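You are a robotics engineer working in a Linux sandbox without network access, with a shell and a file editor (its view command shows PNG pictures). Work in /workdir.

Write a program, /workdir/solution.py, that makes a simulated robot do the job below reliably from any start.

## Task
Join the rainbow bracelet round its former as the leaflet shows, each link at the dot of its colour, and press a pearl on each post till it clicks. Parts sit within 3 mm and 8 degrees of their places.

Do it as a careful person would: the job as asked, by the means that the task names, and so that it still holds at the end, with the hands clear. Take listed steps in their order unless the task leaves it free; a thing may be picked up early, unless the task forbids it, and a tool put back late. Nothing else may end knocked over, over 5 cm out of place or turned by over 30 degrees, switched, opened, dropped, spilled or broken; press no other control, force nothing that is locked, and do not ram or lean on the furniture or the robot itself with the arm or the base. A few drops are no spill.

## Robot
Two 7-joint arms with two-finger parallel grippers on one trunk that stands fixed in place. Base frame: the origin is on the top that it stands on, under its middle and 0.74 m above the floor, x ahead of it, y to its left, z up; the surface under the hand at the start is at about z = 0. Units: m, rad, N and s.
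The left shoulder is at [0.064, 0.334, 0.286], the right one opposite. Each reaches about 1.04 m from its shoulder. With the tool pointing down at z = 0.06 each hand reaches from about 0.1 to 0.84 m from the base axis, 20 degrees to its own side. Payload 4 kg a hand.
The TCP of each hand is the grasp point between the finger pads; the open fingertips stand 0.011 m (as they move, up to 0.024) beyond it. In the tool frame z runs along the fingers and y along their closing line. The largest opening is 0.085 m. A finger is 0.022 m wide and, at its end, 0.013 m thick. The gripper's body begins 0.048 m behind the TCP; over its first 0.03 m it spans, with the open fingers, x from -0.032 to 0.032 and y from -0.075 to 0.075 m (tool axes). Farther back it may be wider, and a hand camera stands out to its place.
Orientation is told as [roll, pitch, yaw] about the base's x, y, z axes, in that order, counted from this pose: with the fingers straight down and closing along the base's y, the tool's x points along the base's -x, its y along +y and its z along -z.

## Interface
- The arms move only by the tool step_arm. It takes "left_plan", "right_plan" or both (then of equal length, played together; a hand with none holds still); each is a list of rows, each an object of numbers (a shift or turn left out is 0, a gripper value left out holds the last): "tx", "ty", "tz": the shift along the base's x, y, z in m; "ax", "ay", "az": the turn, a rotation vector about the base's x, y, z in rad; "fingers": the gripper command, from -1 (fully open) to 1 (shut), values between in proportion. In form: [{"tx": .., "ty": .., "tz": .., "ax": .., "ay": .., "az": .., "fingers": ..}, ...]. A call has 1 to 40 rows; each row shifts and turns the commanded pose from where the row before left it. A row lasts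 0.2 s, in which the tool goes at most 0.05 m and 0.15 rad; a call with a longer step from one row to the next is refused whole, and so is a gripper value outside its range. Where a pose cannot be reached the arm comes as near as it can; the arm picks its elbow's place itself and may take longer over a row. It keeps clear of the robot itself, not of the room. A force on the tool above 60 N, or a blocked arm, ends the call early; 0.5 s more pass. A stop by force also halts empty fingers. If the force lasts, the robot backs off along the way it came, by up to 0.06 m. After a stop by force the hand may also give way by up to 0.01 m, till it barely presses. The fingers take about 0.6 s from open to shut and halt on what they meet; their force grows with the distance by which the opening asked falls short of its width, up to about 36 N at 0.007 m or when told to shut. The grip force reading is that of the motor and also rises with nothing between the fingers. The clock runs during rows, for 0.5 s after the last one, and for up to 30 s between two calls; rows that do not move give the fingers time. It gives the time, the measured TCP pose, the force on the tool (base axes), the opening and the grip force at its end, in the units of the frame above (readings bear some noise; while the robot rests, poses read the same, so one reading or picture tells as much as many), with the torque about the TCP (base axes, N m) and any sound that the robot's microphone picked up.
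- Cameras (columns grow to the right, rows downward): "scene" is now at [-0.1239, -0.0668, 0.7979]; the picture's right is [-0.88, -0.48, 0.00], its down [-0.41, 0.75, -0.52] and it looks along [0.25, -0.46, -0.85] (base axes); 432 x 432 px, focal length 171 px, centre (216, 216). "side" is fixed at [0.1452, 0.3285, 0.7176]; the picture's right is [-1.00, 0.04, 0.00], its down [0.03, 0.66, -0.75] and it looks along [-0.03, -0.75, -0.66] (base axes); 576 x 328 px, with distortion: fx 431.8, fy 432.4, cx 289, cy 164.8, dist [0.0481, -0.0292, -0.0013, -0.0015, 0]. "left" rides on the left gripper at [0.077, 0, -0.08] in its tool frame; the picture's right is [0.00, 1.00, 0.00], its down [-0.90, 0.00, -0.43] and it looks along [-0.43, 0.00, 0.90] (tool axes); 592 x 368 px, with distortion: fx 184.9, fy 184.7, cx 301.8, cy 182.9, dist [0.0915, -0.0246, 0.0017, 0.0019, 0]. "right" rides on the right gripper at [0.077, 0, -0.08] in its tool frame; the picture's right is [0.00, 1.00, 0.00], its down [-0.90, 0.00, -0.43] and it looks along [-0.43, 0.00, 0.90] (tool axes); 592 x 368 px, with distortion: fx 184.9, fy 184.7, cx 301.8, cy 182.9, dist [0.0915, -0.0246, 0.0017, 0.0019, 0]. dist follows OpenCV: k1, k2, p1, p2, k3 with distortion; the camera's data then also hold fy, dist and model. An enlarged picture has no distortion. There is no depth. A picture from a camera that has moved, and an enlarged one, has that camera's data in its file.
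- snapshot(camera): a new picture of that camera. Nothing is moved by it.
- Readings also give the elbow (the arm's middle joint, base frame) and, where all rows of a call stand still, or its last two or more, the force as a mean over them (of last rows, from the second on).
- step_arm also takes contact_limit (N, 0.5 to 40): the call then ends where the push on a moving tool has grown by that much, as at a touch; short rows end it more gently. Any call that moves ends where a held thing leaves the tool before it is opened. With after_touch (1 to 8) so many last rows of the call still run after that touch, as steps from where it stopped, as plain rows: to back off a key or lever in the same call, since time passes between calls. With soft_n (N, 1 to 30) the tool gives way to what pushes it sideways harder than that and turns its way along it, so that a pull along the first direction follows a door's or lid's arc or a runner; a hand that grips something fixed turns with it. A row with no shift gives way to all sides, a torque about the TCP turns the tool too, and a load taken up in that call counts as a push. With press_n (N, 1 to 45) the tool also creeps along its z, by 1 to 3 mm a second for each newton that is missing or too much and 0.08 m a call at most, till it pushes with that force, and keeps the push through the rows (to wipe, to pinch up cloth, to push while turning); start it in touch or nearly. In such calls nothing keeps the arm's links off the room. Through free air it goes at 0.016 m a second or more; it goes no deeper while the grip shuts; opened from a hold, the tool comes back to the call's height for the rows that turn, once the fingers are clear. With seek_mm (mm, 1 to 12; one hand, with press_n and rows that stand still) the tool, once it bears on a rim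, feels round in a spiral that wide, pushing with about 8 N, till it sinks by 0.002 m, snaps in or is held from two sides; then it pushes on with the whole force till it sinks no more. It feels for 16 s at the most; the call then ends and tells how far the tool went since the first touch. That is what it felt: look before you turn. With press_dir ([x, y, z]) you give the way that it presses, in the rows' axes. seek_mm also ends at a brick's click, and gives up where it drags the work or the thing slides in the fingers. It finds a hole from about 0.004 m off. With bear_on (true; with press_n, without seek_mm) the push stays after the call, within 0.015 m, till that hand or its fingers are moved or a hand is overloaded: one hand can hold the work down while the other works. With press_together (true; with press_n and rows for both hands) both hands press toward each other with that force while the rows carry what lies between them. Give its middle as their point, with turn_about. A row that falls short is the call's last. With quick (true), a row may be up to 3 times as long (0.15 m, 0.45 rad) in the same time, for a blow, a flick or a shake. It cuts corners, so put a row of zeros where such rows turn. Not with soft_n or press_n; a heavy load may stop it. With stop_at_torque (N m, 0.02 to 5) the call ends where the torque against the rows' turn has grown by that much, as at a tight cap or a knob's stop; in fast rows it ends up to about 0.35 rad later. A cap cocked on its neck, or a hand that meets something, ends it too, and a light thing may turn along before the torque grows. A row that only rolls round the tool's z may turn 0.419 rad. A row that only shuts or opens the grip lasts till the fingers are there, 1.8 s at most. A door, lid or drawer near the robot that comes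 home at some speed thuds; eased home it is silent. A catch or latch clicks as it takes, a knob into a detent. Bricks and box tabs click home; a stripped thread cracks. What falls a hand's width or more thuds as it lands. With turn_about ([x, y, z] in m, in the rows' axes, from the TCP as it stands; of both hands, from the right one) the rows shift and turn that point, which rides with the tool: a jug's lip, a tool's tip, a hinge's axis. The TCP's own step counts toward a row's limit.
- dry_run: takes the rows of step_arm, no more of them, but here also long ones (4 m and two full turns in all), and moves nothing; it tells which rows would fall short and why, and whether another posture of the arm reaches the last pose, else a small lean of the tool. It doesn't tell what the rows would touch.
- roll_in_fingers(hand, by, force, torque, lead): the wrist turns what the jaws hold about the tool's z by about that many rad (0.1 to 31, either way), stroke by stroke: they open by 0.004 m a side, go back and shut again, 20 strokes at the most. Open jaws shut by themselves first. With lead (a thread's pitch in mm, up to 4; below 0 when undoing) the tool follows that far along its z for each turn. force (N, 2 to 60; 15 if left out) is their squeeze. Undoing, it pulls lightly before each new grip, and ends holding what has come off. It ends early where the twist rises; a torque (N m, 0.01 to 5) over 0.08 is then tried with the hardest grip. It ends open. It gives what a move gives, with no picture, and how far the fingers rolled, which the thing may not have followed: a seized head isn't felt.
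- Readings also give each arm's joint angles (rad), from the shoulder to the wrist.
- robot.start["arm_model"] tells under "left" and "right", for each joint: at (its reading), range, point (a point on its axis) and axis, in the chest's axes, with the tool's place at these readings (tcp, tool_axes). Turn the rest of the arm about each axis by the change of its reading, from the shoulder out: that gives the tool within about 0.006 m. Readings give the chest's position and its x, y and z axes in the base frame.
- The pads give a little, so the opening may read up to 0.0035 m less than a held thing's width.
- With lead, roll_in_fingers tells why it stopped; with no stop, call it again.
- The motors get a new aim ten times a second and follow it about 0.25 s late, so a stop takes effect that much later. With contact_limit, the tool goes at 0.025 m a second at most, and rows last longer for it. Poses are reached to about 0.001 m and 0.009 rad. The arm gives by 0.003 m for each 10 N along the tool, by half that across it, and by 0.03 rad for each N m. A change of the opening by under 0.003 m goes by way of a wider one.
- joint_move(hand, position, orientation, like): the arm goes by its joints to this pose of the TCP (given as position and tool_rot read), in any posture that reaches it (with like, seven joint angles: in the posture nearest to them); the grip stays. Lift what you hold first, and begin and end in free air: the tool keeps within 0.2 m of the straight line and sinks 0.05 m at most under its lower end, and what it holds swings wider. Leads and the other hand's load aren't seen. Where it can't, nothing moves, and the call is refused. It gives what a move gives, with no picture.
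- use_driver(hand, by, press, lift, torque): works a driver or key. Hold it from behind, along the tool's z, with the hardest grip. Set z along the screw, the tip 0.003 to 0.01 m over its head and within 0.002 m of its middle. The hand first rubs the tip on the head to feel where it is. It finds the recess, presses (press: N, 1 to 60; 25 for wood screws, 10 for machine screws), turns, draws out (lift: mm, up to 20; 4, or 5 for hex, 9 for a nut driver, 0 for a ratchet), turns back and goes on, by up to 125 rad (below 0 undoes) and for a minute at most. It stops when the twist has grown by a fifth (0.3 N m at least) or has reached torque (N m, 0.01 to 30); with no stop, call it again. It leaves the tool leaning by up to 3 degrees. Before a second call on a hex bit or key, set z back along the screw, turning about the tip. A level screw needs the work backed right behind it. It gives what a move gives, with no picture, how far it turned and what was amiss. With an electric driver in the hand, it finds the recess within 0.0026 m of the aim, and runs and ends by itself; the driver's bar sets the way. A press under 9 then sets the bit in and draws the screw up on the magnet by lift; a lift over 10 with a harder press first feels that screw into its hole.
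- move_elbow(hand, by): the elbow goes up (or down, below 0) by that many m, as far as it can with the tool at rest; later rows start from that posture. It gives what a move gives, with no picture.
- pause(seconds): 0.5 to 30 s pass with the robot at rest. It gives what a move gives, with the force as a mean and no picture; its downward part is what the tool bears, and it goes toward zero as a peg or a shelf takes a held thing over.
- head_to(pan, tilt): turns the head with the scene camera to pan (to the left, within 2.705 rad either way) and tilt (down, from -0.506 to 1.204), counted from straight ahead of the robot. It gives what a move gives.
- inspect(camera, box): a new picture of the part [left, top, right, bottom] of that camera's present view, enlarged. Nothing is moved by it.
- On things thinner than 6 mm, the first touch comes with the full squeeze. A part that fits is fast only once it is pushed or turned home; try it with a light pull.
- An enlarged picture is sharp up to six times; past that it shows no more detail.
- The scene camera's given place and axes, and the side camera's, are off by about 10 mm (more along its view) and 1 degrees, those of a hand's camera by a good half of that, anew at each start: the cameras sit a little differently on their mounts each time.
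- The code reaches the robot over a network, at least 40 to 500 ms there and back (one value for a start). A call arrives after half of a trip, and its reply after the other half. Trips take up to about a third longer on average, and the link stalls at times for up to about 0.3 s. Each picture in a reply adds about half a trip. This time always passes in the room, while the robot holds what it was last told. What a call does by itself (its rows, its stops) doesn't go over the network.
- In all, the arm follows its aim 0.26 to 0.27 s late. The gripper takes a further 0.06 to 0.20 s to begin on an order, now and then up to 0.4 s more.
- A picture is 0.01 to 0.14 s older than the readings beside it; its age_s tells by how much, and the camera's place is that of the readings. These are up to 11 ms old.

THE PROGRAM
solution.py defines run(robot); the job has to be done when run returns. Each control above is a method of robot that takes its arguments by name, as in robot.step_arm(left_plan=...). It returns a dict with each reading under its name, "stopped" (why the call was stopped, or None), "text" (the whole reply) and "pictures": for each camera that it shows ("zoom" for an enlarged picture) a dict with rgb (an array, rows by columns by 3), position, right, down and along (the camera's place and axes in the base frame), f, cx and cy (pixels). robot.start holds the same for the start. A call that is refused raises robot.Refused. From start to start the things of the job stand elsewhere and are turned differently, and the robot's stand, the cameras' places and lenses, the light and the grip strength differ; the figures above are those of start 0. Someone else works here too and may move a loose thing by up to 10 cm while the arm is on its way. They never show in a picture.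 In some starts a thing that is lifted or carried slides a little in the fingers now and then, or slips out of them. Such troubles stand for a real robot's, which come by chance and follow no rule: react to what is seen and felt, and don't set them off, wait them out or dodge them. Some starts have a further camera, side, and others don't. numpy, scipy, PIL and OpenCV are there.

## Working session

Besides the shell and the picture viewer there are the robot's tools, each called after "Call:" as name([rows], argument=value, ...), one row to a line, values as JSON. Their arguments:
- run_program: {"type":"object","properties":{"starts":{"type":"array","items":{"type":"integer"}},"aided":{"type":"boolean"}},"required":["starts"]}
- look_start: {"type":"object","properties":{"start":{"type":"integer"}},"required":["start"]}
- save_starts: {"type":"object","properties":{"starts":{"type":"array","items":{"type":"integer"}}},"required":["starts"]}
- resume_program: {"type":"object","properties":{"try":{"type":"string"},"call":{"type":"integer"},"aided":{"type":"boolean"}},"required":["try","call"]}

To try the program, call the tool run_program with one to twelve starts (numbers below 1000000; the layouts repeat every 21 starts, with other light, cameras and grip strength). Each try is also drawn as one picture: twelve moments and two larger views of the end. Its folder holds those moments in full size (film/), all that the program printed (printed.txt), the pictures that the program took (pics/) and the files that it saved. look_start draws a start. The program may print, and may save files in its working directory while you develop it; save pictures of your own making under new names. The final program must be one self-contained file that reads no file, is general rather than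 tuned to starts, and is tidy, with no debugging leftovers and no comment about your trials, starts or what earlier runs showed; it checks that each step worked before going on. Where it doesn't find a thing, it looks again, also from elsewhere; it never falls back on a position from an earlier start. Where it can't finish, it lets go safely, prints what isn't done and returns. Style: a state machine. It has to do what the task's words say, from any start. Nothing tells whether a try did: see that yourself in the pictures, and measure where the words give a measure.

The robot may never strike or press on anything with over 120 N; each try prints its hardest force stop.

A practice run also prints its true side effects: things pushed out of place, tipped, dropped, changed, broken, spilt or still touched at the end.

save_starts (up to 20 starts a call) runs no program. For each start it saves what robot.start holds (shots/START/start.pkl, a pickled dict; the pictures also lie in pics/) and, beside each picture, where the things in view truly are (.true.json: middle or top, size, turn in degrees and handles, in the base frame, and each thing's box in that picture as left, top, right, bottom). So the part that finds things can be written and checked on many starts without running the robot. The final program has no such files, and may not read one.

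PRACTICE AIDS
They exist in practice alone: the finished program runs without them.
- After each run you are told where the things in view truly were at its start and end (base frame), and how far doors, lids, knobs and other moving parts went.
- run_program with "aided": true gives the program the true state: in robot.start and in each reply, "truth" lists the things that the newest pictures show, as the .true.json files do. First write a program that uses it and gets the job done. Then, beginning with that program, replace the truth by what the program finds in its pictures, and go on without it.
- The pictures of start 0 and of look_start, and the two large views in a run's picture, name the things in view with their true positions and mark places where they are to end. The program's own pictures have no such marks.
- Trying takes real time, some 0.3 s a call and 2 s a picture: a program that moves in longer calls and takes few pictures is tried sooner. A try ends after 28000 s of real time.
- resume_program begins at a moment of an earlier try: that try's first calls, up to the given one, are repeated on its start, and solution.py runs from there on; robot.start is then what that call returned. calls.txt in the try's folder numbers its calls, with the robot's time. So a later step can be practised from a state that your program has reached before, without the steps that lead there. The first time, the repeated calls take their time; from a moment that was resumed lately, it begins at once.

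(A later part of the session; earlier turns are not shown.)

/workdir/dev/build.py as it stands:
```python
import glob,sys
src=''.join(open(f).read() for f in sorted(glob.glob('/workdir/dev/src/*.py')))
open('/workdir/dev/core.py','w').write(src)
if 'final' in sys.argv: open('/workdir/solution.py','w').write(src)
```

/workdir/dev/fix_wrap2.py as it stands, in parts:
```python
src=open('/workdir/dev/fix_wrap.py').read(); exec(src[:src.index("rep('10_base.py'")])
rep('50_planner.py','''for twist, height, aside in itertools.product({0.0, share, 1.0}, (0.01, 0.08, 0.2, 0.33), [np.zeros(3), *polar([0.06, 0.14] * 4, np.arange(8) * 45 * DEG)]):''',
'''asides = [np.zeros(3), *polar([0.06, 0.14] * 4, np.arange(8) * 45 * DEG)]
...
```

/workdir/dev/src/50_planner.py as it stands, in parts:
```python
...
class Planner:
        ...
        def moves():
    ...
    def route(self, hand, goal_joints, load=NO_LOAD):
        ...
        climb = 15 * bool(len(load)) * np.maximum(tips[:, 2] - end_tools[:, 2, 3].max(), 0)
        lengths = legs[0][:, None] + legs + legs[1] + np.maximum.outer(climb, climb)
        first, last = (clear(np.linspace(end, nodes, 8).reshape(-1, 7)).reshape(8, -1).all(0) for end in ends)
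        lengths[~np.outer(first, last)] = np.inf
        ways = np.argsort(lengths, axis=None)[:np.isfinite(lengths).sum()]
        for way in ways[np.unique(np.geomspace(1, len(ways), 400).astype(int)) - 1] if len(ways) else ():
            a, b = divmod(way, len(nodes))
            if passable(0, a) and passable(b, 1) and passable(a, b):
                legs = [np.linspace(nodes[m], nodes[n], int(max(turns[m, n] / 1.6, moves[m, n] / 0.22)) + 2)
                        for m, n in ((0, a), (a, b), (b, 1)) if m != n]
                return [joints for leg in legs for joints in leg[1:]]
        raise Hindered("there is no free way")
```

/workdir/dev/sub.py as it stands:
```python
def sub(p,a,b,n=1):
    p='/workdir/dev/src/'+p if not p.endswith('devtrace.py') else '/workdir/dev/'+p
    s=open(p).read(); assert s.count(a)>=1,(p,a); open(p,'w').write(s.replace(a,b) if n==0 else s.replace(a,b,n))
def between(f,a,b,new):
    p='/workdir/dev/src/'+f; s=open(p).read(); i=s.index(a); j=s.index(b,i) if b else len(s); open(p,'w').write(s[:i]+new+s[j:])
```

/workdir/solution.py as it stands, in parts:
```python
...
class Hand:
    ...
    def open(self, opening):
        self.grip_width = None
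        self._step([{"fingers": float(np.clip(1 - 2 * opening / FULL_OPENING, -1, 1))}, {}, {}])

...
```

```bash
cd /workdir && cd dev && python3 - <<'E'
from sub import *
sub('50_planner.py','''                legs = [np.linspace(nodes[m], nodes[n], int(max(turns[m, n] / 1.6, moves[m, n] / 0.22)) + 2)
                        for m, n in ((0, a), (a, b), (b, 1)) if m != n]
                return [joints for leg in legs for joints in leg[1:]]''','''                stretches = [np.linspace(nodes[m], nodes[n], int(max(turns[m, n] / 1.6, moves[m, n] / 0.22)) + 2)
                             for m, n in ((0, a), (a, b), (b, 1)) if m != n]
                return [joints for stretch in stretches for joints in stretch[1:]]''')
E
cd .. && python3 dev/build.py final && awk 'length>120' solution.py; cp solution.py dev/hist/solution_043.py; diff <(python3 -c "
import ast;print(ast.unparse(ast.parse(open('/workdir/dev/hist/solution_042.py').read())))") <(python3 -c "
import ast;print(ast.unparse(ast.parse(open('/workdir/solution.py').read())))") | grep -v '"""' | grep '^[<>]' | cut -c1-230
```

```text
<         curves += [self._on_arc(self.radii[1], angle, np.linspace(0, LINK_HEIGHT, 17) if abs(angle) < BODY_ANGLE else np.linspace(*self.tab, 9)) for angle in grazes(self.arc_centre, self.radii[1]) if abs(angle) < 30 * DEG]
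>         up_body, up_tab = (np.linspace(0, LINK_HEIGHT, 17), np.linspace(*self.tab, 9))
>         curves += [self._on_arc(self.radii[1], angle, up_body if abs(angle) < BODY_ANGLE else up_tab) for angle in grazes(self.arc_centre, self.radii[1]) if abs(angle) < 30 * DEG]
<         return cylinder_distance(points, np.zeros(2), PEARL_RADIUS - rounding, rounding, PEARL_HEIGHT - rounding) - rounding
>         core = cylinder_distance(points, np.zeros(2), PEARL_RADIUS - rounding, rounding, PEARL_HEIGHT - rounding)
>         return core - rounding
<             self._hsv = cv2.cvtColor(cv2.GaussianBlur(self.rgb.astype(np.float32) / 255, (0, 0), 0.6), cv2.COLOR_RGB2HSV)
>             smooth = cv2.GaussianBlur(self.rgb.astype(np.float32) / 255, (0, 0), 0.6)
>             self._hsv = cv2.cvtColor(smooth, cv2.COLOR_RGB2HSV)
<         return (((hue - first) % 360 <= (last - first) % 360) & (sat > saturation) & (sat * value > 0.06)).astype(np.uint8)
>         in_range = (hue - first) % 360 <= (last - first) % 360
>         return (in_range & (sat > saturation) & (sat * value > 0.06)).astype(np.uint8)
<         return np.concatenate([view.project(places[k]) - pixel for view, dots in sightings for k, pixel in dots.items()] + [prior(x)])
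>         errors = [view.project(places[k]) - pixel for view, dots in sightings for k, pixel in dots.items()]
>         return np.concatenate(errors + [prior(x)])
<     pixels = view.project(centre * [1, 1, 0] + polar(np.linspace(0.08, 0.2, 6)[:, None], np.arange(60) * 6 * DEG)).reshape(-1, 2)
<     samples = View.sample(np.dstack([tint, logs[..., 1]]), pixels[view.contains(pixels)] if view.contains(pixels).any() else pixels)
>     rings = polar(np.linspace(0.08, 0.2, 6)[:, None], np.arange(60) * 6 * DEG)
>     pixels = view.project(centre * [1, 1, 0] + rings).reshape(-1, 2)
>     in_sight = view.contains(pixels)
>     samples = View.sample(np.dstack([tint, logs[..., 1]]), pixels[in_sight] if in_sight.any() else pixels)
<         return np.stack([np.maximum(up, 0) * np.tan(LEAFLET_LEAN) + np.minimum(up, 0), across, np.maximum(up, 0)], -1).reshape(-1, 3)
>         back = np.maximum(up, 0) * np.tan(LEAFLET_LEAN) + np.minimum(up, 0)
>         return np.stack([back, across, np.maximum(up, 0)], -1).reshape(-1, 3)
<         ink = cv2.blur(np.max([view.mask(colour) for colour in ('red', 'green', 'yellow', 'purple')], 0).astype(np.float32), (15, 15))
>         coloured = np.max([view.mask(colour) for colour in ('red', 'green', 'yellow', 'purple')], 0)
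>         ink = cv2.blur(coloured.astype(np.float32), (15, 15))
<         self.foot, self.shoulder = (np.array([x + 4.2 * MM, y + np.copysign(3 * MM, y), 0]), np.array([x, y, frames[1][2, 3]]))
>         self.foot = np.array([x + 4.2 * MM, y + np.copysign(3 * MM, y), 0])
>         self.shoulder = np.array([x, y, frames[1][2, 3]])
< TOUCH_LEANS, TOUCH_OFFSETS = (np.outer((-1, 1), (1, 7.5, 15, 22.5, 30, 37.5)).ravel() * DEG, np.array([0, 4, 7, 8.5]) * MM)
> TOUCH_LEANS = np.outer((-1, 1), (1, 7.5, 15, 22.5, 30, 37.5)).ravel() * DEG
> TOUCH_OFFSETS = np.array([0, 4, 7, 8.5]) * MM
<             cost += 1.5 * (norm(tools[:, :3, 3] - tool[:3, 3]) < 20 * MM) * (np.abs(tools - tool)[:, :3, :3].max((1, 2)) < 0.25)
>             close_by = norm(tools[:, :3, 3] - tool[:3, 3]) < 20 * MM
>             cost += 1.5 * close_by * (np.abs(tools - tool)[:, :3, :3].max((1, 2)) < 0.25)
<         rolls += [(90 * DEG, 6), (105 * DEG, 6.3)] + [(np.pi, 15 + 3 * part.stopovers)] * int(tilt(part.pose) > 150 * DEG)
>         rolls += [(90 * DEG, 6), (105 * DEG, 6.3)]
>         rolls += [(np.pi, 15 + 3 * part.stopovers)] * int(tilt(part.pose) > 150 * DEG)
<         return [Goal(resting(part.shape, pose(spot) @ turn(z=yaw) @ shift(*-part.middle) @ part.pose, spot[2]), 5 * MM, 0.0, False) for spot in self.scene.free_spots(part) for yaw in YAWS]
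>         centred = shift(*-part.middle) @ part.pose
>         return [Goal(resting(part.shape, pose(spot) @ turn(z=yaw) @ centred, spot[2]), 5 * MM, 0.0, False) for spot in self.scene.free_spots(part) for yaw in YAWS]
<         return min((option for option in options if np.isfinite(option.cost)), key=lambda option: option.cost, default=None)
>         possible = [option for option in options if np.isfinite(option.cost)]
>         return min(possible, key=lambda option: option.cost, default=None)
<         round_about = part.middle + 3 * MM * UP + polar(part.shape.radius + np.array([5, 12, 20])[:, None] * MM, YAWS).reshape(-1, 3)
>         rings = polar(part.shape.radius + np.array([5, 12, 20])[:, None] * MM, YAWS).reshape(-1, 3)
>         round_about = part.middle + 3 * MM * UP + rings
<             cost += 4 * np.maximum(1 - Rotation.from_matrix(tools[:, :3, :3] @ tool[:3, :3].T).magnitude() / (70 * DEG), 0)
>             apart = Rotation.from_matrix(tools[:, :3, :3] @ tool[:3, :3].T).magnitude()
>             cost += 4 * np.maximum(1 - apart / (70 * DEG), 0)
<                 for twist, height, aside in itertools.product({0.0, share, 1.0}, (0.01, 0.08, 0.2, 0.33), [np.zeros(3), *polar([0.06, 0.14] * 4, np.arange(8) * 45 * DEG)]):
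>                 asides = [np.zeros(3), *polar([0.06, 0.14] * 4, np.arange(8) * 45 * DEG)]
>                 for twist, height, aside in itertools.product({0.0, share, 1.0}, (0.01, 0.08, 0.2, 0.33), asides):
<                 return [joints for m, n in ((0, a), (a, b), (b, 1)) if m != n for joints in np.linspace(nodes[m], nodes[n], int(max(turns[m, n] / 1.6, moves[m, n] / 0.22)) + 2)[1:]]
>                 stretches = [np.linspace(nodes[m], nodes[n], int(max(turns[m, n] / 1.6, moves[m, n] / 0.22)) + 2) for m, n in ((0, a), (a, b), (b, 1)) if m != n]
>                 return [joints for stretch in stretches for joints in stretch[1:]]
<                 if scene.missing(kind) and len(examined) < 6 and all((norm(point - other) > 12 * MM for other in examined)):
>                 is_new = all((norm(point - other) > 12 * MM for other in examined))
>                 if scene.missing(kind) and len(examined) < 6 and is_new:
<         left = [step.name for step in self.open_steps()] if self.scene.former is not None else ["the former wasn't found"]
>         left = ["the former wasn't found"] if self.scene.former is None else [step.name for step in self.open_steps()]
<             return [Goal(seat @ turn(z=yaw), 0.0, 0.0, True) for yaw in YAWS] + [Goal(seat @ turn(z=tightest + yaw) @ turn(x=roll, y=-askew), 4 * MM, 1 + 6 * np.hypot(roll, askew), True) for yaw, roll, askew in itertools.product
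>             leans = itertools.product(*np.array([(-4, 0, 4), (-5, 0, 5), (10, 12.5, 15)]) * DEG)
>             return [Goal(seat @ turn(z=yaw), 0.0, 0.0, True) for yaw in YAWS] + [Goal(seat @ turn(z=tightest + yaw) @ turn(x=roll, y=-askew), 4 * MM, 1 + 6 * np.hypot(roll, askew), True) for yaw, roll, askew in leans]
<             gaps = self.scene.tall_distance(carried(raised(np.array(places), OVER_PINS), POST_LINK.corners)).min(1) - LOAD_MARGIN
>             corners = carried(raised(np.array(places), OVER_PINS), POST_LINK.corners)
>             gaps = self.scene.tall_distance(corners).min(1) - LOAD_MARGIN
<         if norm(parts[0].middle - self.scene.centre) < DISC_RADIUS and self.attempts[self.step.name] < MOST_ATTEMPTS / 2:
>         on_former = norm(parts[0].middle - self.scene.centre) < DISC_RADIUS
>         if on_former and self.attempts[self.step.name] < MOST_ATTEMPTS / 2:
<             self.transfer = next(filter(None, (self.planner.rescue(self.hands, part) for part in parts[:1] + crowd)), None)
>             rescues = (self.planner.rescue(self.hands, part) for part in parts[:1] + crowd)
>             self.transfer = next(filter(None, rescues), None)
<             self.lookout.measure_seated(self.bracelet_views + [view], [scene.links[colour] for colour in POST_COLOURS], ON_PINS)
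>             post_links = [scene.links[colour] for colour in POST_COLOURS]
>             self.lookout.measure_seated(self.bracelet_views + [view], post_links, ON_PINS)
```

Call:
run_program(starts=[170,171,172,173,174,175,177,178,179,188,201,185])

```text
start 170: the program ran to its end; ended at 713 s after 353 calls; force stops 0; side effects: none; picture: runs/043_start170/film.png
truly, at the start (base frame, m): bracelet link middle [0.223, -0.39, 0.011], turned 15.0 degrees; bracelet link middle [0.014, -0.135, 0.015], turned 44.0 degrees; bracelet link middle [0.042, -0.094, 0.011], turned -135.0 degrees; bracelet link middle [0.301, -0.371, 0.015], turned 55.0 degrees; bracelet link middle [0.417, -0.41, 0.011], turned 50.0 degrees; pearl cap middle [0.192, -0.144, 0.011], turned -37.0 degrees; pearl cap middle [0.232, -0.174, 0.011], turned -37.0 degrees; pearl cap middle [0.272, -0.204, 0.011], turned -37.0 degrees; pearl cap middle [0.312, -0.234, 0.011], turned -37.0 degrees; rainbow bracelet leaflet middle [0.408, -0.038, 0.133], turned -56.0 degrees; felt pearl pad middle [0.212, -0.159, 0.003], turned -37.0 degrees
truly, at the end (base frame, m): bracelet link middle [0.188, -0.277, 0.023], turned -15.0 degrees; bracelet link middle [0.165, -0.301, 0.027], turned -75.0 degrees; bracelet link middle [0.132, -0.292, 0.023], turned -135.0 degrees; bracelet link middle [0.124, -0.26, 0.027], turned 165.0 degrees; bracelet link middle [0.147, -0.236, 0.023], turned 106.0 degrees; pearl cap middle [0.191, -0.259, 0.039], turned -22.0 degrees; pearl cap middle [0.13, -0.243, 0.039], turned -63.0 degrees; pearl cap middle [0.121, -0.278, 0.039], turned -82.0 degrees; pearl cap middle [0.147, -0.303, 0.039], turned 7.0 degrees; pearl cap middle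 [0.182, -0.294, 0.039], turned -142.0 degrees; pearl cap middle [0.165, -0.233, 0.039], turned 38.0 degrees; starter link middle [0.18, -0.245, 0.027], turned 45.0 degrees; felt pearl pad middle [0.212, -0.159, 0.003], turned -37.0 degrees; rainbow bracelet leaflet middle [0.408, -0.038, 0.133], turned -56.0 degrees
The bracelet is finished.

start 171: the program ran to its end; ended at 701 s after 336 calls; force stops 0; side effects: none; picture: runs/043_start171/film.png
truly, at the start (base frame, m): bracelet link middle [0.212, -0.408, 0.011], turned 15.0 degrees; bracelet link middle [0.119, -0.146, 0.015], turned 66.0 degrees; bracelet link middle [0.043, -0.14, 0.011], turned -118.0 degrees; bracelet link middle [0.306, -0.4, 0.015], turned 73.0 degrees; bracelet link middle [0.251, -0.506, 0.011], turned 85.0 degrees; pearl cap middle [0.14, -0.048, 0.011], turned -49.0 degrees; pearl cap middle [0.173, -0.085, 0.011], turned -49.0 degrees; pearl cap middle [0.206, -0.123, 0.011], turned -49.0 degrees; pearl cap middle [0.239, -0.16, 0.011], turned -49.0 degrees; pearl cap middle [0.272, -0.198, 0.011], turned -49.0 degrees; pearl cap middle [0.305, -0.235, 0.011], turned -49.0 degrees; rainbow bracelet leaflet middle [0.428, -0.115, 0.133], turned -42.0 degrees; starter link middle [0.179, -0.245, 0.027], turned 45.0 degrees; felt pearl pad middle [0.223, -0.142, 0.003], turned -49.0 degrees
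truly, at the end (base frame, m): bracelet link middle [0.188, -0.278, 0.023], turned -15.0 degrees; bracelet link middle [0.164, -0.301, 0.027], turned -76.0 degrees; bracelet link middle [0.132, -0.292, 0.023], turned -135.0 degrees; bracelet link middle [0.123, -0.26, 0.027], turned 166.0 degrees; bracelet link middle [0.147, -0.236, 0.023], turned 104.0 degrees; pearl cap middle [0.19, -0.26, 0.039], turned 26.0 degrees; pearl cap middle [0.165, -0.234, 0.039], turned 55.0 degrees; pearl cap middle [0.13, -0.243, 0.039], turned 59.0 degrees; pearl cap middle [0.121, -0.278, 0.039], turned 26.0 degrees; pearl cap middle [0.146, -0.303, 0.039], turned -34.0 degrees; pearl cap middle [0.181, -0.294, 0.039], turned -64.0 degrees; starter link middle [0.18, -0.245, 0.027], turned 45.0 degrees; felt pearl pad middle [0.223, -0.142, 0.003], turned -49.0 degrees; rainbow bracelet leaflet middle [0.428, -0.115, 0.133], turned -42.0 degrees
pick: the fingers did not close on the pearl part as planned
The bracelet is finished.

start 172: the program ran to its end; ended at 697 s after 350 calls; force stops 0; side effects: none; picture: runs/043_start172/film.png
truly, at the start (base frame, m): bracelet link middle [0.186, -0.41, 0.011], turned 17.0 degrees; bracelet link middle [0.1, -0.077, 0.015], turned 50.0 degrees; bracelet link middle [0.038, -0.086, 0.011], turned -148.0 degrees; bracelet link middle [0.237, -0.349, 0.015], turned 85.0 degrees; bracelet link middle [0.273, -0.482, 0.011], turned 57.0 degrees; pearl cap middle [0.201, -0.157, 0.011], turned -49.0 degrees; pearl cap middle [0.233, -0.195, 0.011], turned -49.0 degrees; pearl cap middle [0.266, -0.232, 0.011], turned -49.0 degrees; pearl cap middle [0.299, -0.27, 0.011], turned -49.0 degrees; pearl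 cap middle [0.331, -0.308, 0.011], turned -49.0 degrees; pearl cap middle [0.364, -0.346, 0.011], turned -49.0 degrees; rainbow bracelet leaflet middle [0.328, 0.002, 0.133], turned -51.0 degrees; felt pearl pad middle [0.282, -0.251, 0.003], turned -49.0 degrees; starter link middle [0.179, -0.245, 0.027], turned 45.0 degrees
truly, at the end (base frame, m): bracelet link middle [0.188, -0.278, 0.023], turned -16.0 degrees; bracelet link middle [0.164, -0.301, 0.027], turned -75.0 degrees; bracelet link middle [0.132, -0.293, 0.023], turned -136.0 degrees; bracelet link middle [0.124, -0.26, 0.027], turned 165.0 degrees; bracelet link middle [0.147, -0.236, 0.023], turned 105.0 degrees; pearl cap middle [0.131, -0.243, 0.039], turned 25.0 degrees; pearl cap middle [0.121, -0.278, 0.039], turned 26.0 degrees; pearl cap middle [0.146, -0.304, 0.039], turned -153.0 degrees; pearl cap middle [0.181, -0.294, 0.039], turned -65.0 degrees; pearl cap middle [0.165, -0.234, 0.039], turned -99.0 degrees; pearl cap middle [0.191, -0.259, 0.039], turned -35.0 degrees; starter link middle [0.18, -0.245, 0.027], turned 45.0 degrees; felt pearl pad middle [0.283, -0.253, 0.003], turned -49.0 degrees; rainbow bracelet leaflet middle [0.328, 0.002, 0.133], turned -51.0 degrees
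pick: the fingers did not close on the pearl part as planned
The bracelet is finished.

start 173: the program ran to its end; ended at 617 s after 311 calls; force stops 0; side effects: none; picture: runs/043_start173/film.png
truly, at the start (base frame, m): bracelet link middle [0.159, -0.392, 0.011], turned 13.0 degrees; bracelet link middle [0.015, -0.136, 0.015], turned 51.0 degrees; bracelet link middle [0.02, -0.219, 0.011], turned -134.0 degrees; bracelet link middle [0.334, -0.333, 0.015], turned 73.0 degrees; bracelet link middle [0.305, -0.415, 0.011], turned 87.0 degrees; pearl cap middle [0.204, -0.115, 0.011], turned -39.0 degrees; pearl cap middle [0.243, -0.147, 0.011], turned -39.0 degrees; pearl cap middle [0.282, -0.178, 0.011], turned -39.0 degrees; pearl cap middle [0.321, -0.21, 0.011], turned -39.0 degrees; pearl cap middle [0.359, -0.241, 0.011], turned -39.0 degrees; pearl cap middle [0.398, -0.273, 0.011], turned -39.0 degrees; rainbow bracelet leaflet middle [0.324, 0.041, 0.133], turned -42.0 degrees; masking tape roll middle [0.757, -0.233, 0.012], turned -45.0 degrees; felt pearl pad middle [0.301, -0.194, 0.003], turned -39.0 degrees
truly, at the end (base frame, m): bracelet link middle [0.188, -0.278, 0.023], turned -15.0 degrees; bracelet link middle [0.164, -0.302, 0.027], turned -75.0 degrees; bracelet link middle [0.132, -0.293, 0.023], turned -135.0 degrees; bracelet link middle [0.123, -0.26, 0.027], turned 165.0 degrees; bracelet link middle [0.147, -0.236, 0.023], turned 105.0 degrees; pearl cap middle [0.13, -0.244, 0.039], turned 6.0 degrees; pearl cap middle [0.121, -0.278, 0.039], turned 10.0 degrees; pearl cap middle [0.146, -0.304, 0.039], turned -24.0 degrees; pearl cap middle [0.181, -0.295, 0.039], turned -55.0 degrees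; pearl cap middle [0.165, -0.234, 0.039], turned -84.0 degrees; pearl cap middle [0.19, -0.26, 0.039], turned -54.0 degrees; starter link middle [0.179, -0.245, 0.027], turned 45.0 degrees; felt pearl pad middle [0.301, -0.194, 0.003], turned -39.0 degrees; rainbow bracelet leaflet middle [0.324, 0.041, 0.133], turned -42.0 degrees
The bracelet is finished.

start 174: the program ran to its end; ended at 546 s after 265 calls; force stops 0; side effects: none; picture: runs/043_start174/film.png
truly, at the start (base frame, m): bracelet link middle [0.314, -0.389, 0.011], turned 18.0 degrees; bracelet link middle [0.103, -0.157, 0.015], turned 50.0 degrees; bracelet link middle [0.039, -0.215, 0.011], turned -91.0 degrees; bracelet link middle [0.264, -0.3, 0.015], turned 33.0 degrees; bracelet link middle [0.221, -0.368, 0.011], turned 85.0 degrees; pearl cap middle [0.157, -0.083, 0.011], turned -50.0 degrees; pearl cap middle [0.189, -0.121, 0.011], turned -50.0 degrees; pearl cap middle [0.221, -0.16, 0.011], turned -50.0 degrees; pearl cap middle [0.254, -0.198, 0.011], turned -50.0 degrees; pearl cap middle [0.286, -0.236, 0.011], turned -50.0 degrees; pearl cap middle [0.318, -0.274, 0.011], turned -50.0 degrees; rainbow bracelet leaflet middle [0.319, 0.021, 0.133], turned -54.0 degrees; felt pearl pad middle [0.237, -0.179, 0.003], turned -50.0 degrees
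truly, at the end (base frame, m): bracelet link middle [0.188, -0.278, 0.023], turned -15.0 degrees; bracelet link middle [0.164, -0.301, 0.027], turned -75.0 degrees; bracelet link middle [0.132, -0.293, 0.023], turned -136.0 degrees; bracelet link middle [0.123, -0.26, 0.027], turned 165.0 degrees; bracelet link middle [0.147, -0.237, 0.023], turned 104.0 degrees; pearl cap middle [0.19, -0.26, 0.039], turned -36.0 degrees; pearl cap middle [0.165, -0.234, 0.039], turned -66.0 degrees; pearl cap middle [0.13, -0.244, 0.039], turned -5.0 degrees; pearl cap middle [0.121, -0.278, 0.039], turned -125.0 degrees; pearl cap middle [0.146, -0.304, 0.039], turned -154.0 degrees; pearl cap middle [0.181, -0.294, 0.039], turned -96.0 degrees; starter link middle [0.179, -0.245, 0.027], turned 45.0 degrees; felt pearl pad middle [0.237, -0.179, 0.003], turned -50.0 degrees; rainbow bracelet leaflet middle [0.319, 0.021, 0.133], turned -54.0 degrees
The bracelet is finished.

start 175: the program ran to its end; ended at 491 s after 267 calls; force stops 0; side effects: none; picture: runs/043_start175/film.png
truly, at the start (base frame, m): bracelet link middle [0.185, -0.427, 0.011], turned 55.0 degrees; bracelet link middle [0.085, -0.111, 0.015], turned 73.0 degrees; bracelet link middle [0.033, -0.195, 0.011], turned -141.0 degrees; bracelet link middle [0.253, -0.339, 0.015], turned 79.0 degrees; bracelet link middle [0.316, -0.373, 0.011], turned 65.0 degrees; pearl cap middle [0.216, -0.143, 0.011], turned -46.0 degrees; pearl cap middle [0.25, -0.179, 0.011], turned -46.0 degrees; pearl cap middle [0.285, -0.215, 0.011], turned -46.0 degrees; pearl cap middle [0.32, -0.251, 0.011], turned -46.0 degrees; pearl cap middle [0.355, -0.287, 0.011], turned -46.0 degrees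; pearl cap middle [0.389, -0.323, 0.011], turned -46.0 degrees; rainbow bracelet leaflet middle [0.38, -0.023, 0.133], turned -44.0 degrees; felt pearl pad middle [0.303, -0.233, 0.003], turned -46.0 degrees
truly, at the end (base frame, m): bracelet link middle [0.188, -0.278, 0.023], turned -16.0 degrees; bracelet link middle [0.164, -0.301, 0.027], turned -75.0 degrees; bracelet link middle [0.132, -0.293, 0.023], turned -135.0 degrees; bracelet link middle [0.123, -0.26, 0.027], turned 165.0 degrees; bracelet link middle [0.148, -0.236, 0.023], turned 105.0 degrees; pearl cap middle [0.131, -0.243, 0.039], turned -32.0 degrees; pearl cap middle [0.121, -0.278, 0.039], turned -2.0 degrees; pearl cap middle [0.146, -0.304, 0.039], turned -32.0 degrees; pearl cap middle [0.181, -0.294, 0.039], turned -31.0 degrees; pearl cap middle [0.165, -0.234, 0.039], turned -91.0 degrees; pearl cap middle [0.191, -0.259, 0.039], turned -61.0 degrees; starter link middle [0.18, -0.245, 0.027], turned 45.0 degrees; felt pearl pad middle [0.303, -0.233, 0.003], turned -46.0 degrees; rainbow bracelet leaflet middle [0.38, -0.023, 0.133], turned -44.0 degrees
The bracelet is finished.

start 177: the program ran to its end; ended at 697 s after 359 calls; force stops 0; side effects: none; picture: runs/043_start177/film.png
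truly, at the start (base frame, m): bracelet link middle [0.186, -0.393, 0.011], turned 22.0 degrees; bracelet link middle [0.054, -0.179, 0.015], turned 35.0 degrees; bracelet link middle [0.005, -0.203, 0.011], turned -92.0 degrees; bracelet link middle [0.265, -0.343, 0.015], turned 59.0 degrees; bracelet link middle [0.395, -0.444, 0.011], turned 49.0 degrees; pearl cap middle [0.157, -0.111, 0.011], turned -45.0 degrees; pearl cap middle [0.192, -0.147, 0.011], turned -45.0 degrees; pearl cap middle [0.227, -0.182, 0.011], turned -45.0 degrees; pearl cap middle [0.262, -0.218, 0.011], turned -45.0 degrees; pearl cap middle [0.297, -0.253, 0.011], turned -45.0 degrees; pearl cap middle [0.332, -0.289, 0.011], turned -45.0 degrees; rainbow bracelet leaflet middle [0.443, -0.106, 0.133], turned -55.0 degrees; felt pearl pad middle [0.244, -0.2, 0.003], turned -45.0 degrees; starter link middle [0.179, -0.245, 0.027], turned 45.0 degrees
truly, at the end (base frame, m): bracelet link middle [0.188, -0.278, 0.023], turned -16.0 degrees; bracelet link middle [0.164, -0.301, 0.027], turned -74.0 degrees; bracelet link middle [0.132, -0.293, 0.023], turned -135.0 degrees; bracelet link middle [0.123, -0.26, 0.027], turned 164.0 degrees; bracelet link middle [0.147, -0.237, 0.023], turned 105.0 degrees; pearl cap middle [0.165, -0.234, 0.039], turned -32.0 degrees; pearl cap middle [0.13, -0.243, 0.039], turned -94.0 degrees; pearl cap middle [0.121, -0.278, 0.039], turned 28.0 degrees; pearl cap middle [0.146, -0.304, 0.039], turned -1.0 degrees; pearl cap middle [0.181, -0.294, 0.039], turned 30.0 degrees; pearl cap middle [0.19, -0.26, 0.039], turned 1.0 degrees; starter link middle [0.179, -0.245, 0.027], turned 45.0 degrees; felt pearl pad middle [0.244, -0.2, 0.003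], turned -45.0 degrees; rainbow bracelet leaflet middle [0.443, -0.106, 0.133], turned -55.0 degrees
The bracelet is finished.

start 178: the program ran to its end; ended at 562 s after 273 calls; force stops 0; side effects: none; picture: runs/043_start178/film.png
truly, at the start (base frame, m): bracelet link middle [0.27, -0.371, 0.011], turned 48.0 degrees; bracelet link middle [0.064, -0.085, 0.015], turned 62.0 degrees; bracelet link middle [0.011, -0.218, 0.011], turned -148.0 degrees; bracelet link middle [0.286, -0.297, 0.015], turned 75.0 degrees; bracelet link middle [0.211, -0.502, 0.011], turned 63.0 degrees; pearl cap middle [0.145, -0.062, 0.011], turned -46.0 degrees; pearl cap middle [0.18, -0.098, 0.011], turned -46.0 degrees; pearl cap middle [0.215, -0.134, 0.011], turned -46.0 degrees; pearl cap middle [0.249, -0.17, 0.011], turned -46.0 degrees; pearl cap middle [0.284, -0.206, 0.011], turned -46.0 degrees; pearl cap middle [0.319, -0.242, 0.011], turned -46.0 degrees; rainbow bracelet leaflet middle [0.369, 0.001, 0.133], turned -60.0 degrees; felt pearl pad middle [0.232, -0.152, 0.003], turned -46.0 degrees; starter link middle [0.179, -0.245, 0.027], turned 45.0 degrees
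truly, at the end (base frame, m): bracelet link middle [0.188, -0.278, 0.023], turned -15.0 degrees; bracelet link middle [0.165, -0.301, 0.027], turned -76.0 degrees; bracelet link middle [0.132, -0.292, 0.023], turned -134.0 degrees; bracelet link middle [0.123, -0.26, 0.027], turned 165.0 degrees; bracelet link middle [0.147, -0.236, 0.023], turned 105.0 degrees; pearl cap middle [0.19, -0.26, 0.039], turned -31.0 degrees; pearl cap middle [0.165, -0.234, 0.039], turned -62.0 degrees; pearl cap middle [0.13, -0.243, 0.039], turned -1.0 degrees; pearl cap middle [0.121, -0.278, 0.039], turned 29.0 degrees; pearl cap middle [0.147, -0.303, 0.039], turned -151.0 degrees; pearl cap middle [0.181, -0.294, 0.039], turned -61.0 degrees; starter link middle [0.18, -0.245, 0.027], turned 45.0 degrees; felt pearl pad middle [0.232, -0.152, 0.003], turned -46.0 degrees; rainbow bracelet leaflet middle [0.369, 0.001, 0.133], turned -60.0 degrees
The bracelet is finished.

start 179: the program ran to its end; ended at 601 s after 311 calls; force stops 0; side effects: none; picture: runs/043_start179/film.png
truly, at the start (base frame, m): bracelet link middle [0.164, -0.396, 0.011], turned 2.0 degrees; bracelet link middle [0.041, -0.146, 0.015], turned 64.0 degrees; bracelet link middle [0.017, -0.207, 0.011], turned -132.0 degrees; bracelet link middle [0.243, -0.34, 0.015], turned 72.0 degrees; bracelet link middle [0.373, -0.472, 0.011], turned 85.0 degrees; pearl cap middle [0.126, -0.108, 0.011], turned -39.0 degrees; pearl cap middle [0.165, -0.14, 0.011], turned -39.0 degrees; pearl cap middle [0.204, -0.171, 0.011], turned -39.0 degrees; pearl cap middle [0.243, -0.202, 0.011], turned -39.0 degrees; pearl cap middle [0.282, -0.233, 0.011], turned -39.0 degrees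; pearl cap middle [0.321, -0.264, 0.011], turned -39.0 degrees; rainbow bracelet leaflet middle [0.276, 0.032, 0.133], turned -39.0 degrees; masking tape roll middle [0.757, -0.233, 0.012], turned -45.0 degrees; felt pearl pad middle [0.223, -0.186, 0.003], turned -39.0 degrees; sealed paste pot middle [0.813, -0.318, 0.042], turned -45.0 degrees
truly, at the end (base frame, m): bracelet link middle [0.188, -0.278, 0.023], turned -15.0 degrees; bracelet link middle [0.164, -0.301, 0.027], turned -75.0 degrees; bracelet link middle [0.132, -0.293, 0.023], turned -135.0 degrees; bracelet link middle [0.123, -0.26, 0.027], turned 165.0 degrees; bracelet link middle [0.147, -0.236, 0.023], turned 104.0 degrees; pearl cap middle [0.165, -0.234, 0.039], turned -26.0 degrees; pearl cap middle [0.13, -0.243, 0.039], turned 7.0 degrees; pearl cap middle [0.121, -0.278, 0.039], turned 8.0 degrees; pearl cap middle [0.146, -0.304, 0.039], turned -23.0 degrees; pearl cap middle [0.181, -0.294, 0.039], turned -23.0 degrees; pearl cap middle [0.19, -0.26, 0.039], turned -54.0 degrees; starter link middle [0.179, -0.245, 0.027], turned 45.0 degrees; felt pearl pad middle [0.223, -0.186, 0.003], turned -39.0 degrees; rainbow bracelet leaflet middle [0.276, 0.032, 0.133], turned -39.0 degrees
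The bracelet is finished.

start 188: the program ran to its end; ended at 1087 s after 474 calls; force stops 0; side effects: none; picture: runs/043_start188/film.png
truly, at the start (base frame, m): bracelet link middle [0.206, -0.489, 0.011], turned 32.0 degrees; bracelet link middle [0.132, -0.195, 0.015], turned 55.0 degrees; bracelet link middle [-0.005, -0.222, 0.011], turned -115.0 degrees; bracelet link middle [0.304, -0.385, 0.015], turned 95.0 degrees; bracelet link middle [0.424, -0.474, 0.011], turned 45.0 degrees; pearl cap middle [0.204, -0.162, 0.011], turned -43.0 degrees; pearl cap middle [0.24, -0.196, 0.011], turned -43.0 degrees; pearl cap middle [0.277, -0.231, 0.011], turned -43.0 degrees; pearl cap middle [0.313, -0.265, 0.011], turned -43.0 degrees; pearl cap middle [0.349, -0.299, 0.011], turned -43.0 degrees; pearl cap middle [0.386, -0.334, 0.011], turned -43.0 degrees; rainbow bracelet leaflet middle [0.45, -0.151, 0.133], turned -53.0 degrees; starter link middle [0.179, -0.316, 0.027], turned 45.0 degrees; felt pearl pad middle [0.295, -0.248, 0.003], turned -43.0 degrees
truly, at the end (base frame, m): bracelet link middle [0.188, -0.348, 0.023], turned -16.0 degrees; bracelet link middle [0.164, -0.372, 0.027], turned -75.0 degrees; bracelet link middle [0.132, -0.363, 0.023], turned -136.0 degrees; bracelet link middle [0.123, -0.331, 0.027], turned 166.0 degrees; bracelet link middle [0.147, -0.307, 0.023], turned 104.0 degrees; pearl cap middle [0.181, -0.365, 0.039], turned 116.0 degrees; pearl cap middle [0.165, -0.305, 0.039], turned -30.0 degrees; pearl cap middle [0.146, -0.374, 0.039], turned -149.0 degrees; pearl cap middle [0.121, -0.349, 0.039], turned -28.0 degrees; pearl cap middle [0.13, -0.314, 0.039], turned -179.0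 degrees; pearl cap middle [0.19, -0.33, 0.039], turned -88.0 degrees; starter link middle [0.179, -0.316, 0.027], turned 45.0 degrees; felt pearl pad middle [0.294, -0.247, 0.003], turned -43.0 degrees; rainbow bracelet leaflet middle [0.45, -0.151, 0.133], turned -53.0 degrees
carry: the part has slipped from its grip
carry: the part has slipped from its grip
The bracelet is finished.

start 201: the program ran to its end; ended at 939 s after 475 calls; force stops 0; side effects: none; picture: runs/043_start201/film.png
truly, at the start (base frame, m): bracelet link middle [0.223, -0.488, 0.011], turned 50.0 degrees; bracelet link middle [0.116, -0.151, 0.015], turned 72.0 degrees; bracelet link middle [0.11, -0.214, 0.011], turned -135.0 degrees; bracelet link middle [0.101, -0.43, 0.015], turned 83.0 degrees; bracelet link middle [0.327, -0.564, 0.011], turned 64.0 degrees; pearl cap middle [0.246, -0.218, 0.011], turned -58.0 degrees; pearl cap middle [0.272, -0.26, 0.011], turned -58.0 degrees; pearl cap middle [0.299, -0.303, 0.011], turned -58.0 degrees; pearl cap middle [0.326, -0.345, 0.011], turned -58.0 degrees; pearl cap middle [0.352, -0.387, 0.011], turned -58.0 degrees; pearl cap middle [0.379, -0.43, 0.011], turned -58.0 degrees; rainbow bracelet leaflet middle [0.392, -0.08, 0.133], turned -40.0 degrees; felt pearl pad middle [0.312, -0.324, 0.003], turned -58.0 degrees
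truly, at the end (base frame, m): bracelet link middle [0.188, -0.349, 0.023], turned -14.0 degrees; bracelet link middle [0.164, -0.372, 0.027], turned -75.0 degrees; bracelet link middle [0.132, -0.364, 0.023], turned -135.0 degrees; bracelet link middle [0.123, -0.331, 0.027], turned 166.0 degrees; bracelet link middle [0.147, -0.307, 0.023], turned 105.0 degrees; pearl cap middle [0.165, -0.305, 0.039], turned -44.0 degrees; pearl cap middle [0.146, -0.374, 0.039], turned -163.0 degrees; pearl cap middle [0.121, -0.349, 0.039], turned -73.0 degrees; pearl cap middle [0.19, -0.33, 0.039], turned -73.0 degrees; pearl cap middle [0.13, -0.314, 0.039], turned -162.0 degrees; pearl cap middle [0.181, -0.365, 0.039], turned -104.0 degrees; starter link middle [0.179, -0.316, 0.027], turned 45.0 degrees; felt pearl pad middle [0.312, -0.324, 0.003], turned -58.0 degrees; rainbow bracelet leaflet middle [0.392, -0.08, 0.133], turned -40.0 degrees
The bracelet is finished.

start 185: the program ran to its end; ended at 654 s after 354 calls; force stops 0; side effects: none; picture: runs/043_start185/film.png
truly, at the start (base frame, m): bracelet link middle [0.27, -0.406, 0.011], turned -6.0 degrees; bracelet link middle [0.131, -0.154, 0.015], turned 45.0 degrees; bracelet link middle [0.07, -0.17, 0.011], turned -119.0 degrees; bracelet link middle [0.26, -0.323, 0.015], turned 53.0 degrees; bracelet link middle [0.386, -0.408, 0.011], turned 52.0 degrees; pearl cap middle [0.103, -0.032, 0.011], turned -40.0 degrees; pearl cap middle [0.141, -0.064, 0.011], turned -40.0 degrees; pearl cap middle [0.18, -0.097, 0.011], turned -40.0 degrees; pearl cap middle [0.218, -0.129, 0.011], turned -40.0 degrees; pearl cap middle [0.256, -0.161, 0.011], turned -40.0 degrees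; pearl cap middle [0.294, -0.194, 0.011], turned -40.0 degrees; rainbow bracelet leaflet middle [0.43, -0.056, 0.133], turned -33.0 degrees; felt pearl pad middle [0.199, -0.113, 0.003], turned -40.0 degrees; starter link middle [0.179, -0.245, 0.027], turned 45.0 degrees
truly, at the end (base frame, m): bracelet link middle [0.188, -0.278, 0.023], turned -16.0 degrees; bracelet link middle [0.164, -0.301, 0.027], turned -76.0 degrees; bracelet link middle [0.132, -0.292, 0.023], turned -135.0 degrees; bracelet link middle [0.123, -0.26, 0.027], turned 164.0 degrees; bracelet link middle [0.147, -0.236, 0.023], turned 104.0 degrees; pearl cap middle [0.191, -0.26, 0.039], turned 5.0 degrees; pearl cap middle [0.165, -0.234, 0.039], turned 4.0 degrees; pearl cap middle [0.181, -0.294, 0.039], turned 2.0 degrees; pearl cap middle [0.13, -0.243, 0.039], turned 34.0 degrees; pearl cap middle [0.121, -0.278, 0.039], turned 32.0 degrees; pearl cap middle [0.146, -0.303, 0.039], turned -4.0 degrees; starter link middle [0.18, -0.245, 0.027], turned 45.0 degrees; felt pearl pad middle [0.199, -0.113, 0.003], turned -40.0 degrees; rainbow bracelet leaflet middle [0.43, -0.056, 0.133], turned -33.0 degrees
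The bracelet is finished.
```

```bash
cd /workdir; grep -n -A42 "    def approach" dev/src/60_job.py | sed -n 1,75p; head -5 runs/043_start171/calls.txt | cut -c1-220; cat runs/043_start171/printed.txt
```

```text
217:    def approach(self):
218-        """Bring the open fingers over the part and see whether it still lies as planned."""
219-        hand, (_, part, hold, *_) = self.hand, self.transfer
220-        self.set_fingers(hold.grip.width + PLAY)
221-        self.risked = hold.tool
222-        self.planner.travel_over(hand, hold.tool, hold.joints)
223-        planned = part.pose = hold.tool @ hold.held
224-        found = self.lookout.find_again(hand, part)
225-        if found is None:
226-            return self.examine
227-        part.pose = found
228-        return self.pick if mismatch(part, planned)[0] < 3.5 * MM else self.choose
229-
230-    def pick(self):
231-        hand, (_, part, hold, *_) = self.hand, self.transfer
232-        tool = part.pose @ inverse(hold.held)
233-        if hand.feel([shift(z=-6 * MM) @ self.planner.hover(hand, tool), tool], TOUCH_FORCE):
234-            hand.grip()
235-            if -3 * MM < hand.opening - hold.grip.width < 1.5 * MM:
236-                self.risked, self.trial = None, 0
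237-                hand.move(self.planner.way_out(hand, hand.aim, self.load), 8 * MM)
238-                return self.carry
239-            hand.open(hold.grip.width + PLAY)
240-        raise Hindered(f"the fingers did not close on the {part.kind} part as planned")
241-
242-    def carry(self):
243-        hand, (_, _, hold, goal, joints, _) = self.hand, self.transfer
244-        self.risked = shift(z=goal.drop) @ goal.pose @ inverse(hold.held)
245-        self.planner.travel_over(hand, self.risked, joints, self.load)
246-        return self.align
247-
248-    def align(self):
249-        """See how the part sits in the fingers and where the posts stand, and aim accordingly."""
250-        hand, scene, goal = self.hand, self.scene, self.transfer.goal
251-        if not self.measure_load():
252-            return self.let_go
253-        part = self.transfer.part
254-        if goal.is_seat and part.shape is not POST_LINK:
255-            view = hand.look(scene.centre + LINK_HEIGHT * UP, 0.12)
256-            view.screens.append(Part(part.kind, part.pose).hides)
257-            post_links = [scene.links[colour] for colour in POST_COLOURS]
258-            self.lookout.measure_seated(self.bracelet_views + [view], post_links, ON_PINS)
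259-            goal = goal._replace(pose=scene.on_posts(part.kind, goal.pose))
1 0.2 s snapshot
2 3.0 s joint_move
3 6.0 s joint_move
4 8.6 s joint_move
5 8.9 s snapshot
pick: the fingers did not close on the pearl part as planned
The bracelet is finished.
```

```bash
cd /workdir && for s in 171 172; do echo == $s; awk '{printf "%s:%s ", $1, substr($4,1,5)} END {print ""}' runs/043_start$s/calls.txt | fold -w 200; done; ls runs/043_start171/pics | grep png | tr '\n' ' '
```

```text
== 171
1:snaps 2:joint 3:joint 4:joint 5:snaps 6:joint 7:joint 8:pause 9:inspe 10:snaps 11:joint 12:pause 13:inspe 14:joint 15:joint 16:pause 17:inspe 18:joint 19:pause 20:inspe 21:joint 22:joint 23:joint 24
:joint 25:pause 26:inspe 27:snaps 28:step_ 29:joint 30:pause 31:snaps 32:inspe 33:inspe 34:inspe 35:inspe 36:inspe 37:inspe 38:inspe 39:inspe 40:inspe 41:inspe 42:inspe 43:joint 44:joint 45:joint 46:j
oint 47:joint 48:joint 49:snaps 50:joint 51:joint 52:joint 53:pause 54:inspe 55:snaps 56:joint 57:joint 58:pause 59:inspe 60:joint 61:pause 62:inspe 63:joint 64:pause 65:inspe 66:joint 67:joint 68:pau
se 69:inspe 70:snaps 71:step_ 72:joint 73:joint 74:pause 75:inspe 76:step_ 77:step_ 78:step_ 79:joint 80:joint 81:pause 82:inspe 83:step_ 84:step_ 85:pause 86:inspe 87:step_ 88:step_ 89:step_ 90:pause
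 91:inspe 92:joint 93:joint 94:joint 95:joint 96:step_ 97:joint 98:joint 99:joint 100:joint 101:joint 102:pause 103:inspe 104:step_ 105:step_ 106:step_ 107:joint 108:joint 109:joint 110:joint 111:paus
e 112:inspe 113:step_ 114:step_ 115:step_ 116:pause 117:inspe 118:step_ 119:joint 120:joint 121:pause 122:inspe 123:step_ 124:step_ 125:step_ 126:joint 127:joint 128:pause 129:inspe 130:inspe 131:step
_ 132:step_ 133:step_ 134:pause 135:inspe 136:step_ 137:joint 138:joint 139:pause 140:inspe 141:step_ 142:step_ 143:step_ 144:joint 145:joint 146:joint 147:pause 148:inspe 149:step_ 150:step_ 151:step
_ 152:step_ 153:joint 154:joint 155:pause 156:inspe 157:step_ 158:step_ 159:step_ 160:joint 161:joint 162:pause 163:inspe 164:inspe 165:step_ 166:step_ 167:step_ 168:pause 169:inspe 170:step_ 171:join
t 172:joint 173:pause 174:inspe 175:step_ 176:step_ 177:step_ 178:joint 179:joint 180:joint 181:pause 182:inspe 183:inspe 184:step_ 185:step_ 186:step_ 187:pause 188:inspe 189:step_ 190:joint 191:join
t 192:pause 193:inspe 194:step_ 195:step_ 196:step_ 197:joint 198:joint 199:pause 200:inspe 201:inspe 202:step_ 203:step_ 204:step_ 205:step_ 206:pause 207:inspe 208:step_ 209:joint 210:joint 211:paus
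e 212:inspe 213:step_ 214:step_ 215:step_ 216:joint 217:joint 218:pause 219:inspe 220:inspe 221:step_ 222:step_ 223:step_ 224:step_ 225:pause 226:inspe 227:step_ 228:joint 229:joint 230:pause 231:insp
e 232:step_ 233:step_ 234:step_ 235:joint 236:joint 237:pause 238:inspe 239:inspe 240:step_ 241:step_ 242:step_ 243:step_ 244:pause 245:inspe 246:step_ 247:joint 248:joint 249:pause 250:inspe 251:step
_ 252:step_ 253:step_ 254:joint 255:joint 256:pause 257:inspe 258:inspe 259:step_ 260:step_ 261:step_ 262:step_ 263:pause 264:inspe 265:step_ 266:joint 267:joint 268:pause 269:inspe 270:step_ 271:step
_ 272:step_ 273:joint 274:joint 275:pause 276:inspe 277:inspe 278:step_ 279:step_ 280:step_ 281:step_ 282:pause 283:inspe 284:step_ 285:joint 286:joint 287:pause 288:inspe 289:step_ 290:step_ 291:step
_ 292:pause 293:step_ 294:step_ 295:joint 296:joint 297:pause 298:inspe 299:joint 300:joint 301:pause 302:inspe 303:step_ 304:joint 305:pause 306:snaps 307:inspe 308:step_ 309:joint 310:joint 311:paus
e 312:inspe 313:step_ 314:step_ 315:step_ 316:joint 317:joint 318:pause 319:inspe 320:inspe 321:step_ 322:step_ 323:step_ 324:step_ 325:pause 326:inspe 327:step_ 328:joint 329:joint 330:pause 331:insp
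e 332:joint 333:joint 334:pause 335:inspe 336:joint 
== 172
1:step_ 2:snaps 3:joint 4:joint 5:joint 6:snaps 7:joint 8:joint 9:pause 10:inspe 11:snaps 12:joint 13:pause 14:inspe 15:joint 16:joint 17:pause 18:inspe 19:joint 20:pause 21:inspe 22:joint 23:joint 24
:joint 25:pause 26:inspe 27:snaps 28:step_ 29:joint 30:pause 31:snaps 32:inspe 33:inspe 34:inspe 35:inspe 36:inspe 37:inspe 38:inspe 39:inspe 40:inspe 41:inspe 42:joint 43:joint 44:pause 45:snaps 46:i
nspe 47:step_ 48:joint 49:joint 50:pause 51:inspe 52:step_ 53:step_ 54:step_ 55:joint 56:joint 57:pause 58:inspe 59:step_ 60:step_ 61:step_ 62:pause 63:inspe 64:step_ 65:joint 66:joint 67:joint 68:joi
nt 69:pause 70:inspe 71:step_ 72:step_ 73:step_ 74:joint 75:pause 76:inspe 77:step_ 78:step_ 79:step_ 80:step_ 81:joint 82:joint 83:pause 84:inspe 85:step_ 86:step_ 87:step_ 88:joint 89:joint 90:joint
 91:pause 92:inspe 93:step_ 94:step_ 95:step_ 96:pause 97:inspe 98:joint 99:joint 100:joint 101:joint 102:joint 103:joint 104:joint 105:snaps 106:joint 107:joint 108:joint 109:pause 110:inspe 111:snap
s 112:joint 113:joint 114:pause 115:inspe 116:joint 117:joint 118:joint 119:joint 120:pause 121:inspe 122:joint 123:pause 124:inspe 125:joint 126:joint 127:pause 128:inspe 129:snaps 130:step_ 131:join
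t 132:joint 133:pause 134:inspe 135:step_ 136:step_ 137:step_ 138:joint 139:joint 140:pause 141:inspe 142:inspe 143:step_ 144:step_ 145:step_ 146:pause 147:inspe 148:joint 149:joint 150:joint 151:step
_ 152:joint 153:joint 154:joint 155:joint 156:joint 157:joint 158:pause 159:inspe 160:step_ 161:step_ 162:step_ 163:joint 164:pause 165:inspe 166:step_ 167:step_ 168:step_ 169:step_ 170:joint 171:paus
e 172:inspe 173:step_ 174:step_ 175:step_ 176:joint 177:pause 178:inspe 179:inspe 180:step_ 181:step_ 182:step_ 183:pause 184:inspe 185:step_ 186:joint 187:joint 188:pause 189:inspe 190:step_ 191:step
_ 192:step_ 193:joint 194:joint 195:joint 196:pause 197:inspe 198:inspe 199:step_ 200:step_ 201:step_ 202:pause 203:inspe 204:step_ 205:joint 206:joint 207:pause 208:inspe 209:step_ 210:step_ 211:step
_ 212:joint 213:joint 214:joint 215:pause 216:inspe 217:inspe 218:step_ 219:step_ 220:step_ 221:step_ 222:pause 223:inspe 224:step_ 225:joint 226:joint 227:pause 228:inspe 229:step_ 230:step_ 231:step
_ 232:joint 233:joint 234:pause 235:inspe 236:inspe 237:step_ 238:step_ 239:step_ 240:step_ 241:pause 242:inspe 243:step_ 244:joint 245:joint 246:pause 247:inspe 248:step_ 249:step_ 250:step_ 251:join
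t 252:joint 253:pause 254:inspe 255:inspe 256:step_ 257:step_ 258:step_ 259:step_ 260:pause 261:inspe 262:step_ 263:joint 264:joint 265:pause 266:inspe 267:step_ 268:step_ 269:step_ 270:joint 271:join
t 272:pause 273:inspe 274:inspe 275:step_ 276:step_ 277:step_ 278:step_ 279:pause 280:inspe 281:step_ 282:joint 283:joint 284:pause 285:inspe 286:step_ 287:step_ 288:step_ 289:pause 290:step_ 291:step
_ 292:joint 293:pause 294:inspe 295:joint 296:pause 297:inspe 298:step_ 299:joint 300:pause 301:snaps 302:inspe 303:inspe 304:step_ 305:joint 306:joint 307:pause 308:inspe 309:step_ 310:step_ 311:step
_ 312:joint 313:joint 314:pause 315:inspe 316:inspe 317:step_ 318:step_ 319:step_ 320:step_ 321:pause 322:inspe 323:step_ 324:joint 325:joint 326:pause 327:inspe 328:step_ 329:step_ 330:step_ 331:join
t 332:joint 333:pause 334:inspe 335:inspe 336:step_ 337:step_ 338:step_ 339:step_ 340:pause 341:inspe 342:step_ 343:joint 344:pause 345:inspe 346:joint 347:joint 348:pause 349:inspe 350:joint 
000_left.png 000_right.png 000_scene.png 000_side.png 001_scene.png 006_scene.png 011_zoom.png 012_left.png 016_zoom.png 021_zoom.png 025_zoom.png 034_zoom.png 035_left.png 040_left.png 041_zoom.png 042_zoom.png 043_zoom.png 044_zoom.png 045_zoom.png 047_zoom.png 048_zoom.png 049_zoom.png 050_zoom.png 051_zoom.png 052_zoom.png 062_scene.png 068_zoom.png 069_right.png 075_zoom.png 078_zoom.png 082_zoom.png 087_zoom.png 088_right.png 094_zoom.png 103_zoom.png 108_zoom.png 114_zoom.png 129_zoom.png 139_zoom.png 145_zoom.png 151_zoom.png 159_zoom.png 160_zoom.png 165_zoom.png 171_zoom.png 180_zoom.png 189_zoom.png 197_zoom.png 198_zoom.png 203_zoom.png 209_zoom.png 218_zoom.png 219_zoom.png 224_zoom.png 230_zoom.png 237_zoom.png 238_zoom.png 245_zoom.png 250_zoom.png 258_zoom.png 259_zoom.png 265_zoom.png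 271_zoom.png 278_zoom.png 279_zoom.png 286_zoom.png 291_zoom.png 298_zoom.png 299_zoom.png 306_zoom.png 311_zoom.png 319_zoom.png 320_zoom.png 326_zoom.png 332_zoom.png 342_zoom.png 346_zoom.png 351_left.png 352_zoom.png 357_zoom.png 364_zoom.png 365_zoom.png 372_zoom.png 377_zoom.png 381_zoom.png 
```

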